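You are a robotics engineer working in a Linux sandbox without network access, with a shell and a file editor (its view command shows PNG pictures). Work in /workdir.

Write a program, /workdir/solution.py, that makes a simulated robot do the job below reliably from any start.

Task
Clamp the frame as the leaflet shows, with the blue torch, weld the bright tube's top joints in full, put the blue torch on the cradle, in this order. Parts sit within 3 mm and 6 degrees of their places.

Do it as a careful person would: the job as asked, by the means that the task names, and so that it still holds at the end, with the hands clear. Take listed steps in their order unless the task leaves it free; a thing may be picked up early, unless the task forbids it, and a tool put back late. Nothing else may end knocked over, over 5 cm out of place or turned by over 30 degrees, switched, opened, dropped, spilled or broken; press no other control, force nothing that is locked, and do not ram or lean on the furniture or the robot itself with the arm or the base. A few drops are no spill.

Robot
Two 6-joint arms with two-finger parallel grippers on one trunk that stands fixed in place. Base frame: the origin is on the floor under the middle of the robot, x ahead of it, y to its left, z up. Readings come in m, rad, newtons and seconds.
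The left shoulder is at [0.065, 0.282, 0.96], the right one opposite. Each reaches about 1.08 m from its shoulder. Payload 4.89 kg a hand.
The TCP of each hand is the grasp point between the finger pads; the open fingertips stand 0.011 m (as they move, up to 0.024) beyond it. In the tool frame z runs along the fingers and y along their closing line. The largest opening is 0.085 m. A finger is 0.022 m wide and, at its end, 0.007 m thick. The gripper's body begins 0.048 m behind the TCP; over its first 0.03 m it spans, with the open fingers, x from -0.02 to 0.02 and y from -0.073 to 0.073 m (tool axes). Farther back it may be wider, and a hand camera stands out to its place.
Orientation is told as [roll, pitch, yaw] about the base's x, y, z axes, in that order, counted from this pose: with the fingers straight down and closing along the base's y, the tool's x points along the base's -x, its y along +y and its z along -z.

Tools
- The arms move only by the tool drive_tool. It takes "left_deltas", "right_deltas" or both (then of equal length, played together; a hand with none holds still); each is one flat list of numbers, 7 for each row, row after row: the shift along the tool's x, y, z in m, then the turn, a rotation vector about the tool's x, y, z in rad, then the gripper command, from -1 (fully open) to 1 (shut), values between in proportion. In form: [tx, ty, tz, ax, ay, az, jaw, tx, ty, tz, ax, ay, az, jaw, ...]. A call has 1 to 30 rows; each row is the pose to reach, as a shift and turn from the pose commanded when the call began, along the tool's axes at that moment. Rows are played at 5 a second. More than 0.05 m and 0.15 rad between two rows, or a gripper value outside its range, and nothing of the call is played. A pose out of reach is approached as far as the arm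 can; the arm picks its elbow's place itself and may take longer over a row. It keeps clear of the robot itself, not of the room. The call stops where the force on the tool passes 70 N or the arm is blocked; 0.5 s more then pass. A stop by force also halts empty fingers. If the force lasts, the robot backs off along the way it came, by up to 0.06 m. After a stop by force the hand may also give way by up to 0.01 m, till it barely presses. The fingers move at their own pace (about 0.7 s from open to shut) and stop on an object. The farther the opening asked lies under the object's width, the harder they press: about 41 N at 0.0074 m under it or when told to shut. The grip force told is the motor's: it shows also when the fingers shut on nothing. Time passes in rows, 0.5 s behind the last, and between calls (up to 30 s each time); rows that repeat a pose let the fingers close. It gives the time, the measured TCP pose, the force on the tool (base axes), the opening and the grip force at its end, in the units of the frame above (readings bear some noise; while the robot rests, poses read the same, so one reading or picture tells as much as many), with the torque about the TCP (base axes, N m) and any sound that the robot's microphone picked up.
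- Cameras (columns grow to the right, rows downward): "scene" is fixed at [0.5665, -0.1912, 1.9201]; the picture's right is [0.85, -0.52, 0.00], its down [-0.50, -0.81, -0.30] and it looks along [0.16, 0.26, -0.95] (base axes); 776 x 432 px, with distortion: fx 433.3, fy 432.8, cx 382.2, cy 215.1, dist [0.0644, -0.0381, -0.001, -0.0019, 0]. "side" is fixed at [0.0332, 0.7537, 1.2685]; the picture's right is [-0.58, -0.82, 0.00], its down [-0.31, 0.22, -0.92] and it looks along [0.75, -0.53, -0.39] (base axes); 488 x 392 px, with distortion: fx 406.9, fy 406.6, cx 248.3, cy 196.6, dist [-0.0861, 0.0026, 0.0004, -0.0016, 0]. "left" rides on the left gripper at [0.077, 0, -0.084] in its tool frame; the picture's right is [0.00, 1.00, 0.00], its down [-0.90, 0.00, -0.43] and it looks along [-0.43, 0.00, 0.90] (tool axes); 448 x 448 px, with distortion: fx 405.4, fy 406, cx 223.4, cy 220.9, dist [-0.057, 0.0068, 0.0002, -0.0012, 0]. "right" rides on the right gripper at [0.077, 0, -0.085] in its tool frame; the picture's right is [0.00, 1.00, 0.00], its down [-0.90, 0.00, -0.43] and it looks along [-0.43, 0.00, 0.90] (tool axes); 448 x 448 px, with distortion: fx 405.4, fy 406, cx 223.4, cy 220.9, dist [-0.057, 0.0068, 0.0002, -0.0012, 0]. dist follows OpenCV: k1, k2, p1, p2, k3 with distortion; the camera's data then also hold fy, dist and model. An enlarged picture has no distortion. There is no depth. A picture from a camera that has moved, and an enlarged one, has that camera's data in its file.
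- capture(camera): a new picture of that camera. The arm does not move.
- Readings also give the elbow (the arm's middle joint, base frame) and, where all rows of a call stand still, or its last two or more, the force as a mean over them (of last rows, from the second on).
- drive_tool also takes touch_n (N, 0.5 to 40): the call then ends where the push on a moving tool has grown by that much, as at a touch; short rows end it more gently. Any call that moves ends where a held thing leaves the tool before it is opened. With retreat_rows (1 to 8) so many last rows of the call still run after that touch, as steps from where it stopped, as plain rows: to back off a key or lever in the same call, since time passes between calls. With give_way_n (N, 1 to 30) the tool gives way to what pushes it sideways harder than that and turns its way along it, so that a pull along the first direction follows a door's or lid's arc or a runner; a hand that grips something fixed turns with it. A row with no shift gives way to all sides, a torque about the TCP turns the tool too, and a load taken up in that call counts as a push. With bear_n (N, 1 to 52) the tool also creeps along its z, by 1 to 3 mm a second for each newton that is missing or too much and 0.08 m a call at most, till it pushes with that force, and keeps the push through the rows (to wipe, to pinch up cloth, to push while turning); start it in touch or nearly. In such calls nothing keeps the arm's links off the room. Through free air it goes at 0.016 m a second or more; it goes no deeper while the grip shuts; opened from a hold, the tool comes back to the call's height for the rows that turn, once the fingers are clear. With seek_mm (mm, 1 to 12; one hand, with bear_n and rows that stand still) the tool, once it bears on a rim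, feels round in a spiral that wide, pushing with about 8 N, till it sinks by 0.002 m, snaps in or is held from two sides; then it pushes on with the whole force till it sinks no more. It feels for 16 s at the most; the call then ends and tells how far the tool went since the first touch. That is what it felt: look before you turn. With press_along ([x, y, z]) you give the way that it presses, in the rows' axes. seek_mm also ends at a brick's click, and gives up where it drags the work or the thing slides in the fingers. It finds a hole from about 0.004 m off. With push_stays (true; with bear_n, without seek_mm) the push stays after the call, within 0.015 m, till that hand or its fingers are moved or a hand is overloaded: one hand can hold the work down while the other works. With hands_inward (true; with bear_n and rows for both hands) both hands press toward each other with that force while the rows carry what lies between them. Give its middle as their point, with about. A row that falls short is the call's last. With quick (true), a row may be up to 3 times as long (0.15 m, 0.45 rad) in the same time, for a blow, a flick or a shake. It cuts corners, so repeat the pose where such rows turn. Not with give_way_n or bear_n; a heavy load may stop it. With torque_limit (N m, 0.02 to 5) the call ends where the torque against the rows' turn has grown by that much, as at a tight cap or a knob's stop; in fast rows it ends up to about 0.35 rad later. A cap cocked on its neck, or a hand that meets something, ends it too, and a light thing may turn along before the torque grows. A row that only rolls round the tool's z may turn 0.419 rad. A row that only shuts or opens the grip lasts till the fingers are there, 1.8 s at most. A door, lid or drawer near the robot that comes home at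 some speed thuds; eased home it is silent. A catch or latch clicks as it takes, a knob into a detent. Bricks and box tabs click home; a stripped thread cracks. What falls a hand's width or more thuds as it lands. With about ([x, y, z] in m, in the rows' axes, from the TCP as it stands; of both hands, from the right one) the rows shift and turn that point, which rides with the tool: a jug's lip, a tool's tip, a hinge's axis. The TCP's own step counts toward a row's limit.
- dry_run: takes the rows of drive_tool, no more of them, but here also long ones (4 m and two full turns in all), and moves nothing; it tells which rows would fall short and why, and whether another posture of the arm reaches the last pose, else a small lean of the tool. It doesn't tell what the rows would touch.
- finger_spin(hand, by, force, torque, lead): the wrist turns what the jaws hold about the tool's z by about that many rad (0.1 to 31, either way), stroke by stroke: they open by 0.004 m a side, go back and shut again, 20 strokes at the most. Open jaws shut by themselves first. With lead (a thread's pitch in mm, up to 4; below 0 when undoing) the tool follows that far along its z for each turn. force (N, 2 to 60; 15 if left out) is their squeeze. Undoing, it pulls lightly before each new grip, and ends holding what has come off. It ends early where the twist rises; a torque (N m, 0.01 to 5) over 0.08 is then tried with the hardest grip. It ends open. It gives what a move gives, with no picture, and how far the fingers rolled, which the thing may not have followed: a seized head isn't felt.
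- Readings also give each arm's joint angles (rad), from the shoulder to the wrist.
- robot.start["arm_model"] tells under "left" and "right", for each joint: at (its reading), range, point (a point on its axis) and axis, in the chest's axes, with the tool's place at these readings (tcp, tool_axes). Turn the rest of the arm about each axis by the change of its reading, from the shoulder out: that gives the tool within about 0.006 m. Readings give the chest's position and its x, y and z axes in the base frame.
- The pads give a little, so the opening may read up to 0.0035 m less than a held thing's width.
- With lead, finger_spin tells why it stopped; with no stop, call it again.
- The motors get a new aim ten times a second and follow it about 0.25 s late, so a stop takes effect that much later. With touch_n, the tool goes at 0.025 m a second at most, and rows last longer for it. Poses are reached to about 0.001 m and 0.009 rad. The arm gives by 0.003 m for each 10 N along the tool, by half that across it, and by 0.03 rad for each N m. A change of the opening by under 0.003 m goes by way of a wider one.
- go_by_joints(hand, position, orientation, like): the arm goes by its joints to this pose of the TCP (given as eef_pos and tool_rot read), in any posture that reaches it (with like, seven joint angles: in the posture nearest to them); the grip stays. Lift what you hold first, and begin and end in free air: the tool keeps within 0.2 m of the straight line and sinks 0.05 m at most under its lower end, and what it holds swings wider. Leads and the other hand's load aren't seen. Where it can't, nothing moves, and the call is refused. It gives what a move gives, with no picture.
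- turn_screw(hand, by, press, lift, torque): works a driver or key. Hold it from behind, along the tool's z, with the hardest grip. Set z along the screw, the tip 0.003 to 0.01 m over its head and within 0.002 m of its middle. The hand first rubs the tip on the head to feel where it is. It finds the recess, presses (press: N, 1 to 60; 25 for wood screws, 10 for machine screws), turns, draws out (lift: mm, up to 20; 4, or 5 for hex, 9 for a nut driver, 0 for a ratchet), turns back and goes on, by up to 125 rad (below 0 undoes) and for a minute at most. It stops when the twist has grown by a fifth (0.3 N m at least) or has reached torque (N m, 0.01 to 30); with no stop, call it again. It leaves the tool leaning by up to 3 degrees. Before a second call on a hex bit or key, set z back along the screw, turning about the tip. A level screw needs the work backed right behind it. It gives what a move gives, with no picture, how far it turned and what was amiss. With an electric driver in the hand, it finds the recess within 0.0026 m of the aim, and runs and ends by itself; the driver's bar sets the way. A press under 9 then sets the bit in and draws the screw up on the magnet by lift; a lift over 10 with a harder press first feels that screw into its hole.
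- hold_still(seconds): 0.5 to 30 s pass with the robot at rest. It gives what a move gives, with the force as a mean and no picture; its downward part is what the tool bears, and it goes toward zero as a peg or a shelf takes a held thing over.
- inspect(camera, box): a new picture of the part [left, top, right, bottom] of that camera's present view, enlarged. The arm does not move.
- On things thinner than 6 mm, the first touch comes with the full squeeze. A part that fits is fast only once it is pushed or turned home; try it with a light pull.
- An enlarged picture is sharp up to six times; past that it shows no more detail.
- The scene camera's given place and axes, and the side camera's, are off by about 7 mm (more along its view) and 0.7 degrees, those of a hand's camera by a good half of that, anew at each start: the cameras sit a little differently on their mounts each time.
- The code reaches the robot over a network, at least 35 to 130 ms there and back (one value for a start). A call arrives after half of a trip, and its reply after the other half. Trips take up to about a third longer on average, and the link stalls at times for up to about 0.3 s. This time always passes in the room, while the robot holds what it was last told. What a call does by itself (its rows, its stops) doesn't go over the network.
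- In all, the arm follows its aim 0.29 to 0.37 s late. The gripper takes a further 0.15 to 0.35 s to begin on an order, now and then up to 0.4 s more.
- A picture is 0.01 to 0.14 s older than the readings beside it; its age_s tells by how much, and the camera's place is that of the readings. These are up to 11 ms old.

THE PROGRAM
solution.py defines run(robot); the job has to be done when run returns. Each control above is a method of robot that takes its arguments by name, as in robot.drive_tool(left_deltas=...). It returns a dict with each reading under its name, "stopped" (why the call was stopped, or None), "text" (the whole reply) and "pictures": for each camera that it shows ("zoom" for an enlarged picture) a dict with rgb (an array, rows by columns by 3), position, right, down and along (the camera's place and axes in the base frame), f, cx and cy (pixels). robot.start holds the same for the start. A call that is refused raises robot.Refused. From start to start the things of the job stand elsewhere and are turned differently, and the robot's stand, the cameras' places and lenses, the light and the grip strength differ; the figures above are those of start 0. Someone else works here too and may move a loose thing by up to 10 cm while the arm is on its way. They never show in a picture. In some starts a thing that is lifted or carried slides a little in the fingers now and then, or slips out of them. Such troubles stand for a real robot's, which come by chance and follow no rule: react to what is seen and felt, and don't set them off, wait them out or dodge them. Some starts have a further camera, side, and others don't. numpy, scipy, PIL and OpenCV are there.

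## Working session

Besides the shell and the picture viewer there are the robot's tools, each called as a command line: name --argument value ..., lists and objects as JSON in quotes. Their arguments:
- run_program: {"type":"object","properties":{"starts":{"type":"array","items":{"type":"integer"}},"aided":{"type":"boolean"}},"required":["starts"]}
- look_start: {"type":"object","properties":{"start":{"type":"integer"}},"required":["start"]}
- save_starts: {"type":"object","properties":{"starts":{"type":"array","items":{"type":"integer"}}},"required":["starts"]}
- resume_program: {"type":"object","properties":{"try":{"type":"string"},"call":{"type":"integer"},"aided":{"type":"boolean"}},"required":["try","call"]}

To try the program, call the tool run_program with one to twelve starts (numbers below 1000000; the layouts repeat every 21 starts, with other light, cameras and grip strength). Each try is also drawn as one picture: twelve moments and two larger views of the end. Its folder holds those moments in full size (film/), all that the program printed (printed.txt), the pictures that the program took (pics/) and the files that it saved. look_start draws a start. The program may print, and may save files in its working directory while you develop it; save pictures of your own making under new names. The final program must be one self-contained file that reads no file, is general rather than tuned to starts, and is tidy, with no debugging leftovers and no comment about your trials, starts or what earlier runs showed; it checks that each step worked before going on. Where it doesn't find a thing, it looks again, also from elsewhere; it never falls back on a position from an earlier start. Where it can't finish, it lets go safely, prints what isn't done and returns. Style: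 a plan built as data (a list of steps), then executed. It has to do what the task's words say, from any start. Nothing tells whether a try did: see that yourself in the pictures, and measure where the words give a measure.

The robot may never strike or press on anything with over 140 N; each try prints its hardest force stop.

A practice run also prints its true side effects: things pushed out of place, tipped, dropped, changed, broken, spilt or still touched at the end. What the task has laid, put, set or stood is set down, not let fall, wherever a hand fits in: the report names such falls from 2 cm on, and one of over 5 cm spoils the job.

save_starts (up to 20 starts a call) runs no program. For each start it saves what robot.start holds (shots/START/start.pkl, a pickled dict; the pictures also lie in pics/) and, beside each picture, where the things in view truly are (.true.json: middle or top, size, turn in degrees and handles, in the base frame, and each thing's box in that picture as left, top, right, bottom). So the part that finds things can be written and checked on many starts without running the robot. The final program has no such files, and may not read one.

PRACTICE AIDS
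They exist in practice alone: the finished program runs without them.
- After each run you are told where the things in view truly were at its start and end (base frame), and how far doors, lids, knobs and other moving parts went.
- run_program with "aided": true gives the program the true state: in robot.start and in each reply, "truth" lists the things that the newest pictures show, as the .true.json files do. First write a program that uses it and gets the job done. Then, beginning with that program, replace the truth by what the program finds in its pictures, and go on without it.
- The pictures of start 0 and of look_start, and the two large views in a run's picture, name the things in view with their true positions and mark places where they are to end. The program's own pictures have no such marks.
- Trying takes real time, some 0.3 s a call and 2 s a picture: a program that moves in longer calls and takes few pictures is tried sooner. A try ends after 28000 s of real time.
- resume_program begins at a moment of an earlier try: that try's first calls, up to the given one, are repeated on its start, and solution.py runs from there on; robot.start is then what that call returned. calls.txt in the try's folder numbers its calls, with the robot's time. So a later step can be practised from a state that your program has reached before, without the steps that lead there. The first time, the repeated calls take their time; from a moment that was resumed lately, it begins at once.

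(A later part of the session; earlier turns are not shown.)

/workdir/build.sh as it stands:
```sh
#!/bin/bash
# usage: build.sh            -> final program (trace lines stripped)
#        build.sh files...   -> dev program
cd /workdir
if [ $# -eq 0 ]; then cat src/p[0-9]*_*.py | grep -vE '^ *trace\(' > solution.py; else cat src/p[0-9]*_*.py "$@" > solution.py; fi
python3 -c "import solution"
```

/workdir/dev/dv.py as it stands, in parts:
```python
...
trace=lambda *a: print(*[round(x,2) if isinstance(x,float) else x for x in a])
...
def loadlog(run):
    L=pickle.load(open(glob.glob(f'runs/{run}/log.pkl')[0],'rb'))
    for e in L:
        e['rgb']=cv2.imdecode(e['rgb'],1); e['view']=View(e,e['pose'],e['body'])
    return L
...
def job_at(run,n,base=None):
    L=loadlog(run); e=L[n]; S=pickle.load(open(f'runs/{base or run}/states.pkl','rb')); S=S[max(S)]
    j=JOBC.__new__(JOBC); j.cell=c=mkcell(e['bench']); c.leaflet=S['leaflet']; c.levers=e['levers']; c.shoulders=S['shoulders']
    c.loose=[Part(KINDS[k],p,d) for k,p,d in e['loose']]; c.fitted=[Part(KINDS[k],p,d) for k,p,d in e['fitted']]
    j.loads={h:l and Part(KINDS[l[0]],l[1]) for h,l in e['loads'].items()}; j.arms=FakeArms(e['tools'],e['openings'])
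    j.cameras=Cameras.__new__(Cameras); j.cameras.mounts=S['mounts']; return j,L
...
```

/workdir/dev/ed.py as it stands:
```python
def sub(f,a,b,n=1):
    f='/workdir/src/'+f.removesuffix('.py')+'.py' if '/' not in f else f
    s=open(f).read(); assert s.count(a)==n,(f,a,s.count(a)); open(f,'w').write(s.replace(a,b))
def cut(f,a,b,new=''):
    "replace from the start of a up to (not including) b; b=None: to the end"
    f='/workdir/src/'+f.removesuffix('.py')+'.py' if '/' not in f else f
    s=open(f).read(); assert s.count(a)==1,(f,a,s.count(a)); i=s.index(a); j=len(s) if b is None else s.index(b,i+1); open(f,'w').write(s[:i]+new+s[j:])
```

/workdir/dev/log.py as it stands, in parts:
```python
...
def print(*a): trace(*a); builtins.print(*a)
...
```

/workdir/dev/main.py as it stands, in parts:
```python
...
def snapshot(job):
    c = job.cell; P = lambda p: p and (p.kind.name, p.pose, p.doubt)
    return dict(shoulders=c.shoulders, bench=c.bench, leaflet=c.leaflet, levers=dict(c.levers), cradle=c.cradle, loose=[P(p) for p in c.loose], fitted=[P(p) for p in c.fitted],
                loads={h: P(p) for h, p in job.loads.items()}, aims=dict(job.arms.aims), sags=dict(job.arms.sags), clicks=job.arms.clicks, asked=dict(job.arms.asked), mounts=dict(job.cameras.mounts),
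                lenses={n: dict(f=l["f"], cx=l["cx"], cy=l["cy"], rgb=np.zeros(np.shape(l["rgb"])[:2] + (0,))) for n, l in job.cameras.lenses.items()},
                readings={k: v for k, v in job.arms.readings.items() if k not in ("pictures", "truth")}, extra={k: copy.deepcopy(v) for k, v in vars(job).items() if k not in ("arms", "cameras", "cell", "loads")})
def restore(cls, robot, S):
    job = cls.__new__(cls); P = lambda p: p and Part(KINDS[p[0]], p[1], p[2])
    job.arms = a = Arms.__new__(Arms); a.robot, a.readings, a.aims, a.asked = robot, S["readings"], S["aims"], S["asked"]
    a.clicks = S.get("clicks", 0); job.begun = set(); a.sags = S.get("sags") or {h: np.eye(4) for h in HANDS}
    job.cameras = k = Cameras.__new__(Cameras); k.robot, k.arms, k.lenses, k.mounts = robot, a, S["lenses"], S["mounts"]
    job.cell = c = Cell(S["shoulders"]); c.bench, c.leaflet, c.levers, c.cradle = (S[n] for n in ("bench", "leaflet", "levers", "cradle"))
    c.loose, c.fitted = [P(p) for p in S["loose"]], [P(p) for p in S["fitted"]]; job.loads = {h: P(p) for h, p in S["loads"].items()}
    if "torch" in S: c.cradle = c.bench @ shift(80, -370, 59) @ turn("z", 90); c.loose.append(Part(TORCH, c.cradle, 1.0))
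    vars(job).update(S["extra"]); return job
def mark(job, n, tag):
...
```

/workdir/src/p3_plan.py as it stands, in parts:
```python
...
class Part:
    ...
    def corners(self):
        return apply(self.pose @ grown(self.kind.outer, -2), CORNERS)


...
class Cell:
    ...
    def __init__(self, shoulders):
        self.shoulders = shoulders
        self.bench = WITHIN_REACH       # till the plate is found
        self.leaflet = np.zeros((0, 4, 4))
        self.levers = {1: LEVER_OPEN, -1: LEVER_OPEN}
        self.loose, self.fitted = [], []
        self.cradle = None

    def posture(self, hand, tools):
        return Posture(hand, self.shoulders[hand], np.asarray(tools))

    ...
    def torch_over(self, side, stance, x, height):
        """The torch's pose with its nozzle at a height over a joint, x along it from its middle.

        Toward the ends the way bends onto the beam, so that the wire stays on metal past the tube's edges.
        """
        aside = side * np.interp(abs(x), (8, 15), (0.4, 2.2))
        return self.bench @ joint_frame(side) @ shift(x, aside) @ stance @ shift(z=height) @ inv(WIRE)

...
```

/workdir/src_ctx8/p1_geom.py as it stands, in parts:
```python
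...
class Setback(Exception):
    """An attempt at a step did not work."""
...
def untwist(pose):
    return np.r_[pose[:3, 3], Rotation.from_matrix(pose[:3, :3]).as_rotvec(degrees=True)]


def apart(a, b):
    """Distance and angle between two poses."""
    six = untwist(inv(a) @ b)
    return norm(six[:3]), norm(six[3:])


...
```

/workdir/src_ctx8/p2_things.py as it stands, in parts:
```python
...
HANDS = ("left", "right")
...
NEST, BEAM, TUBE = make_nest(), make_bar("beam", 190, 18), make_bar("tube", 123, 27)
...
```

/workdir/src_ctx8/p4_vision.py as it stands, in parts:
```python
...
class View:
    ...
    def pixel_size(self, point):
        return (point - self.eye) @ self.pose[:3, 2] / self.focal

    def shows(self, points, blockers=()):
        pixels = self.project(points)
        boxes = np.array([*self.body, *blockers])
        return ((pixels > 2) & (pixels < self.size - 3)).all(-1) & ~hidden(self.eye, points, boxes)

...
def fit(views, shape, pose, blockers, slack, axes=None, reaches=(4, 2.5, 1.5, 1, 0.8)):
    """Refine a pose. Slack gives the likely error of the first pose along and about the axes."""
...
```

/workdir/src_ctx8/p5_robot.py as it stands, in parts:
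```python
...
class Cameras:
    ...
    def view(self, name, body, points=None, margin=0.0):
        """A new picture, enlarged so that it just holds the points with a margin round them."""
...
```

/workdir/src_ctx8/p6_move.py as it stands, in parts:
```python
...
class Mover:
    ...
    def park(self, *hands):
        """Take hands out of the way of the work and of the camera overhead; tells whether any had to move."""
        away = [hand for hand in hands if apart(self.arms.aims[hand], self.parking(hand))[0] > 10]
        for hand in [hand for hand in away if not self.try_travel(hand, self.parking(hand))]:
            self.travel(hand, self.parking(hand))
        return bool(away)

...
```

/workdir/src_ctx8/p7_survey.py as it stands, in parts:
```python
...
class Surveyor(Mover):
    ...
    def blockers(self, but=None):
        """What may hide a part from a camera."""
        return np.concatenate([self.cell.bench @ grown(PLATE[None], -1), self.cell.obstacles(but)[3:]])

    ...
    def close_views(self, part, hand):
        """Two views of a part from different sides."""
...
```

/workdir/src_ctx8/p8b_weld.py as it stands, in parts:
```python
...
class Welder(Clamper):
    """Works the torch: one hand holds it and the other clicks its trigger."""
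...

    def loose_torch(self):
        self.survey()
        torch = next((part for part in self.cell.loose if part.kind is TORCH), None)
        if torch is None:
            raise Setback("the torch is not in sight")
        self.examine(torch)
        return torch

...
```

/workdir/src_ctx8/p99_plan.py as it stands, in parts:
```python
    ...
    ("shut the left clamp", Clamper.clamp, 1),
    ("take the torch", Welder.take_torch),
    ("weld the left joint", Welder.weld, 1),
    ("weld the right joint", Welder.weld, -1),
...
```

```bash
cd /workdir && python3 - <<'E'
exec(open('dev/ed.py').read())
sub('p3_plan','''        self.cradle = None

''','''        self.cradle = None
        self.tube_offset = 0.0      # along the bench's y

''')
sub('p3_plan','aside = side * np.interp(abs(x), (8, 15), (0.4, 2.2))','aside = np.interp(abs(x), (10, 15), (0.8 * self.tube_offset, side * 2.2))')
sub('p8b_weld','''    def loose_torch(self):
''','''    def find_joints(self):
        """See where the tube lies along its length, in which it has some play between the beams."""
        tube = next(part for part in self.cell.fitted if part.kind is TUBE)
        self.park(*HANDS)
        for close in (False, True):
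            views = self.close_views(tube, "left") if close else [self.view("scene", tube.corners(), 25)]
            found = fit(views, TUBE.shape, tube.pose, self.blockers(tube), (1.5, 1, 0.5, 1, 1, 1), tube.pose, (2, 1.5, 1, 0.8))
            trace("  joints", round(found.support, 2), untwist(inv(tube.pose) @ found.pose), found.spread)
            if found.support > 0.5 and apart(found.pose, tube.pose)[0] < 3:
                self.cell.tube_offset = (inv(self.cell.bench) @ found.pose)[1, 3]
                return
        raise Setback("the tube is not seen in its saddles")

    def loose_torch(self):
''')
sub('p99_plan','''    ("take the torch", Welder.take_torch),
''','''    ("find the joints", Welder.find_joints),
    ("take the torch", Welder.take_torch),
''')
E
cat > dev/t_x.py <<'E'
exec(open('dev/dv.py').read())
np.set_printoptions(precision=2)
for s in range(11,19):
    L=loadlog(f'026_start{s}')
    ns=[n for n,e in enumerate(L) if e['camera']=='scene' and e['tag'] in('check the frame','take the torch') and e['points'] is not None]
    j,_=job_at(f'026_start{s}',ns[-1]); tube=[p for p in j.cell.fitted if p.kind is TUBE][0]
    for n in ns:
        v=L[n]['view']
        if not v.shows(tube.corners()).all(): continue
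        j.cell.levers=L[n]['levers']
        f=fit([v],TUBE.shape,tube.pose,j.blockers(tube),(1.5,1,.5,1,1,1),tube.pose,(2,1.5,1,.8)); print(s,n,L[n]['tag'],round(v.pixel_size(tube.centre),2),round(f.support,2),untwist(inv(tube.pose)@f.pose))
    ns=[n for n,e in enumerate(L) if e['camera']!='scene' and 'bright' in e['tag']][-2:]
    f=fit([L[n]['view'] for n in ns],TUBE.shape,tube.pose,j.blockers(tube),(1.5,1,.5,1,1,1),tube.pose,(2,1.5,1,.8)); print(s,ns,'hands',round(f.support,2),untwist(inv(tube.pose)@f.pose))
E
timeout 550 python3 dev/t_x.py
```

```text
11 109 check the frame 0.58 0.74 [0.19 0.82 0.02 1.91 0.45 0.07]
11 111 check the frame 0.58 0.47 [ 0.16  0.33  0.1   2.3   0.65 -0.12]
11 117 take the torch 1.36 0.8 [ 0.19  0.58 -0.04 -0.97  0.7   0.08]
11 [107, 108] hands 0.79 [ 0.3   0.02  0.65 -0.03 -0.06 -0.15]
12 100 check the frame 0.48 0.78 [ 0.34  0.9   0.02  2.42 -0.12  0.18]
12 101 check the frame 0.48 0.77 [ 0.29  0.94  0.02  2.16 -0.27  0.18]
12 106 take the torch 1.57 0.84 [-0.01  0.69 -0.05 -1.   -0.46 -0.02]
12 107 take the torch 1.37 0.83 [ 0.37  0.66 -0.06 -1.17 -0.54 -0.15]
12 [97, 98] hands 0.8 [ 0.84 -0.57  0.3   0.15 -0.03  0.2 ]
13 107 check the frame 0.54 0.81 [ 1.64 -0.11  0.12  0.06 -0.07 -0.01]
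13 108 check the frame 0.53 0.82 [ 1.69 -0.12  0.11  0.16 -0.01 -0.02]
13 109 check the frame 0.4 0.87 [ 1.74 -0.03  0.08  0.46 -0.13 -0.07]
13 110 check the frame 1.31 0.7 [ 1.77  1.   -0.11 -1.14 -0.62 -0.16]
13 111 check the frame 1.25 0.73 [ 1.99  0.92 -0.11 -1.19 -1.   -0.02]
13 112 check the frame 1.2 0.77 [ 1.87  1.   -0.12 -1.07 -1.13 -0.06]
13 119 take the torch 1.31 0.7 [ 1.78  0.99 -0.11 -1.16 -0.63 -0.15]
13 120 take the torch 1.25 0.74 [ 2.01  0.92 -0.11 -1.16 -1.   -0.03]
13 121 take the torch 1.2 0.7 [ 1.97  1.05 -0.13 -1.02 -0.98 -0.21]
13 [105, 106] hands 0.76 [ 1.35 -0.25  0.37  0.45  0.03 -0.12]
14 89 check the frame 0.52 0.9 [ 0.62  0.15  0.04  0.43 -0.2   0.12]
14 90 check the frame 0.5 0.9 [ 0.66  0.18  0.04  0.46 -0.12  0.1 ]
14 91 check the frame 0.36 0.93 [ 0.62  0.32  0.04  0.8  -0.2   0.1 ]
14 96 take the torch 1.52 0.88 [ 0.31  1.25 -0.1  -0.67 -0.45 -0.07]
14 97 take the torch 1.34 0.84 [ 0.29  1.23 -0.1  -0.74 -0.48 -0.14]
14 98 take the torch 1.19 0.84 [ 0.4   1.16 -0.08 -0.74 -0.69  0.05]
14 [87, 88] hands 0.81 [ 0.4   0.22  0.18  0.19 -0.1  -0.14]
15 100 check the frame 0.46 0.74 [-1.96  0.81  0.14  3.56  0.63 -0.02]
15 102 check the frame 0.45 0.73 [-2.    0.84  0.14  3.62  0.64  0.01]
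15 108 take the torch 1.37 0.74 [-1.14  0.17  0.09  0.53  0.74 -0.27]
15 109 take the torch 1.66 0.8 [-1.22  1.3  -0.02 -0.83  0.78  0.53]
15 [98, 99] hands 0.87 [-1.72 -0.09  0.48 -0.05 -0.14  0.25]
16 86 check the frame 0.54 0.76 [-0.21  0.7   0.03 -1.53 -0.13  0.04]
16 87 check the frame 0.55 0.78 [-0.13  0.54  0.04 -0.43 -0.09  0.02]
16 88 check the frame 0.38 0.8 [-0.09  0.06  0.19  2.45 -0.12  0.07]
16 93 take the torch 1.13 0.68 [-0.03  0.46  0.04 -1.7  -0.05  0.02]
16 94 take the torch 1.14 0.74 [-0.04  0.45  0.04 -1.67 -0.04  0.  ]
16 95 take the torch 1.15 0.76 [-0.04  0.42  0.04 -1.71 -0.06 -0.03]
16 [84, 85] hands 0.88 [-0.09 -0.81  0.59 -0.52 -0.22 -0.03]
17 99 check the frame 0.56 0.62 [ 1.16  0.35  0.1   3.49  1.1  -0.39]
17 101 check the frame 0.56 0.66 [ 1.18  0.67 -0.03  0.04  1.07  0.55]
17 106 take the torch 1.2 0.74 [ 1.06  0.43 -0.04 -0.94  1.    0.28]
17 107 take the torch 1.37 0.73 [ 0.97  0.61 -0.05 -0.88  1.04  0.05]
17 [97, 98] hands 0.78 [ 1.25 -0.56  0.39  0.42 -0.14 -0.11]
18 87 check the frame 0.55 0.81 [ 0.05 -0.49  0.16  1.56  0.22  0.01]
18 88 check the frame 0.55 0.87 [-0.03 -0.58  0.17  1.43  0.13 -0.01]
18 89 check the frame 0.43 0.85 [ 0.04 -0.3   0.13  1.61  0.02 -0.21]
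18 94 take the torch 1.13 0.76 [-0.11 -0.64  0.15  0.81 -0.06  0.02]
18 95 take the torch 1.13 0.73 [-1.02  0.45 -0.04 -1.94  0.41  0.09]
18 [85, 86] hands 0.84 [-0.26 -0.62  0.45  0.18 -0.32  0.17]
```

```bash
cd /workdir && python3 - <<'E'
exec(open('dev/ed.py').read())
sub('p8b_weld','apart(found.pose, tube.pose)[0] < 3:','apart(found.pose, tube.pose)[0] < 3.5:')
E
sleep 560; grep -c "== start" /tmp/a.txt /tmp/b.txt; cat /tmp/a.txt /tmp/b.txt | grep -B3 "slide None\|LOOP\|Error" | cut -c1-170
```

```text
/tmp/a.txt:34
/tmp/b.txt:39
== start 148 layout 1 8
   time 10
== start 149 layout 2 8
nest NONE [ 204.4  -75.   -20.5   -0.    -0.  -139.6] slide None 7.1
--
   time 7
== start 170 layout 2 8
nest [-215.2   68.   -13.6] -> [75. 75.  0.] left final skew 0 cost 6.2 w 5/15 3.1s
nest NONE [ 184.8 -252.8  -20.5   -0.    -0.  -151.7] slide None 7.5
--
== start 171 layout 3 8
   time 11
== start 172 layout 4 8
nest NONE [216.1 -80.7 -20.5   0.    0.  -79.3] slide None 5.8
--
   time 19
== start 179 layout 11 8
nest [-46.  237.  -10.5] -> [-14.   0.  11.] left STAGE skew 4 cost 3.4 w 36/52 7.8s
nest NONE [ 147.8 -329.8  -20.5    0.     0.    90. ] slide None 6.6
```

```bash
cd /workdir && sleep 300; grep -c "== start" /tmp/a.txt /tmp/b.txt; pgrep -f t_plan2 | wc -l; cat /tmp/a.txt /tmp/b.txt | awk '/== start/{s=$0} /NONE|LOOP|Error/{print s, $0}' | cut -c1-220
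```

```text
/tmp/a.txt:42
/tmp/b.txt:42
0
== start 102 layout 18 8 beam NONE [ 59.4 307.2 -19.5   0.    0.  179.3] slide ('left', np.float64(41.0), array([ 82.3, 345.9, -19.5,   0. ,   0. , 179.3]), array([ 932.5,  371.1,  778. ,   -0. ,   -0.5,   -0.9, -163.8])
== start 109 layout 4 8 beam NONE [ -14.   192.   -19.5   -0.    -0.  -180. ] slide ('left', 0, array([  61. ,  192. ,  -19.5,   -0. ,   -0. , -180. ]), array([701.4, 142. , 775.3,   0.4,   0. ,  -0.9, 166.8])) 31.3
== start 109 layout 4 8 beam NONE [193.  251.  -19.5   0.    0.   94. ] slide ('left', np.float64(41.0), array([148.1, 247.9, -19.5,   0. ,   0. , 124. ]), array([1026.9,  217. ,  779.3,    0.4,   -0.1,   -0.9,  -95.8]))
== start 124 layout 19 8 nest NONE [ 143.4   48.3  -20.5   -0.    -0.  -108.6] slide ('left', np.float64(61.5), array([ 167.4,  119.3,  -20.5,   -0. ,   -0. , -108.6]), array([983.6,  46.7, 773.7,   0.4,  -0.1,  -0.9,   
== start 130 layout 4 8 beam NONE [ -14.   192.   -19.5   -0.    -0.  -180. ] slide ('left', 0, array([  61. ,  192. ,  -19.5,   -0. ,   -0. , -180. ]), array([701.4, 142. , 775.3,   0.4,   0. ,  -0.9, 166.8])) 26.2
== start 130 layout 4 8 beam NONE [193.  251.  -19.5   0.    0.   94. ] slide ('left', np.float64(41.0), array([148.1, 247.9, -19.5,   0. ,   0. , 124. ]), array([1026.9,  217. ,  779.3,    0.4,   -0.1,   -0.9,  -95.8]))
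== start 146 layout 20 8 nest NONE [ 223.7  -78.4  -20.5   -0.    -0.  -118.3] slide ('right', np.float64(52.2), array([ 197.3,  -64.2,  -20.5,   -0. ,   -0. , -118.3]), array([1047.1, -155.8,  779.3,    0.4,    0.5,   -
== start 149 layout 2 8 nest NONE [ 204.4  -75.   -20.5   -0.    -0.  -139.6] slide None 7.1
== start 151 layout 4 8 beam NONE [ -14.   192.   -19.5   -0.    -0.  -180. ] slide ('left', 0, array([  61. ,  192. ,  -19.5,   -0. ,   -0. , -180. ]), array([701.4, 142. , 775.3,   0.4,   0. ,  -0.9, 166.8])) 33.1
== start 151 layout 4 8 beam NONE [193.  251.  -19.5   0.    0.   94. ] slide ('left', np.float64(41.0), array([148.1, 247.9, -19.5,   0. ,   0. , 124. ]), array([1026.9,  217. ,  779.3,    0.4,   -0.1,   -0.9,  -95.8]))
== start 162 layout 15 8 beam NONE [202.  158.  -19.5   0.    0.  -88. ] slide ('left', np.float64(41.0), array([170.2, 208.9, -19.5,   0. ,   0. , -58. ]), array([1036.1,  184.3,  779.3,    0.4,   -0.2,   -0.9,   84.4])
== start 170 layout 2 8 nest NONE [ 184.8 -252.8  -20.5   -0.    -0.  -151.7] slide None 7.5
== start 172 layout 4 8 nest NONE [216.1 -80.7 -20.5   0.    0.  -79.3] slide None 5.8
== start 179 layout 11 8 nest NONE [ 147.8 -329.8  -20.5    0.     0.    90. ] slide None 6.6
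== start 183 layout 15 8 beam NONE [202.  158.  -19.5   0.    0.  -88. ] slide ('left', np.float64(41.0), array([170.2, 208.9, -19.5,   0. ,   0. , -58. ]), array([1036.1,  184.3,  779.3,    0.4,   -0.2,   -0.9,   84.4])
```

```bash
cd /workdir && python3 - <<'E'
exec(open('dev/ed.py').read())
sub('dev/main.py','extra={k: copy','offset=c.tube_offset, extra={k: copy')
sub('dev/main.py','    vars(job).update(S["extra"]); return job','    c.tube_offset = S.get("offset", 0.0); vars(job).update(S["extra"]); return job')
E
./build.sh dev/log.py dev/main.py
```

```text
(no output)
```

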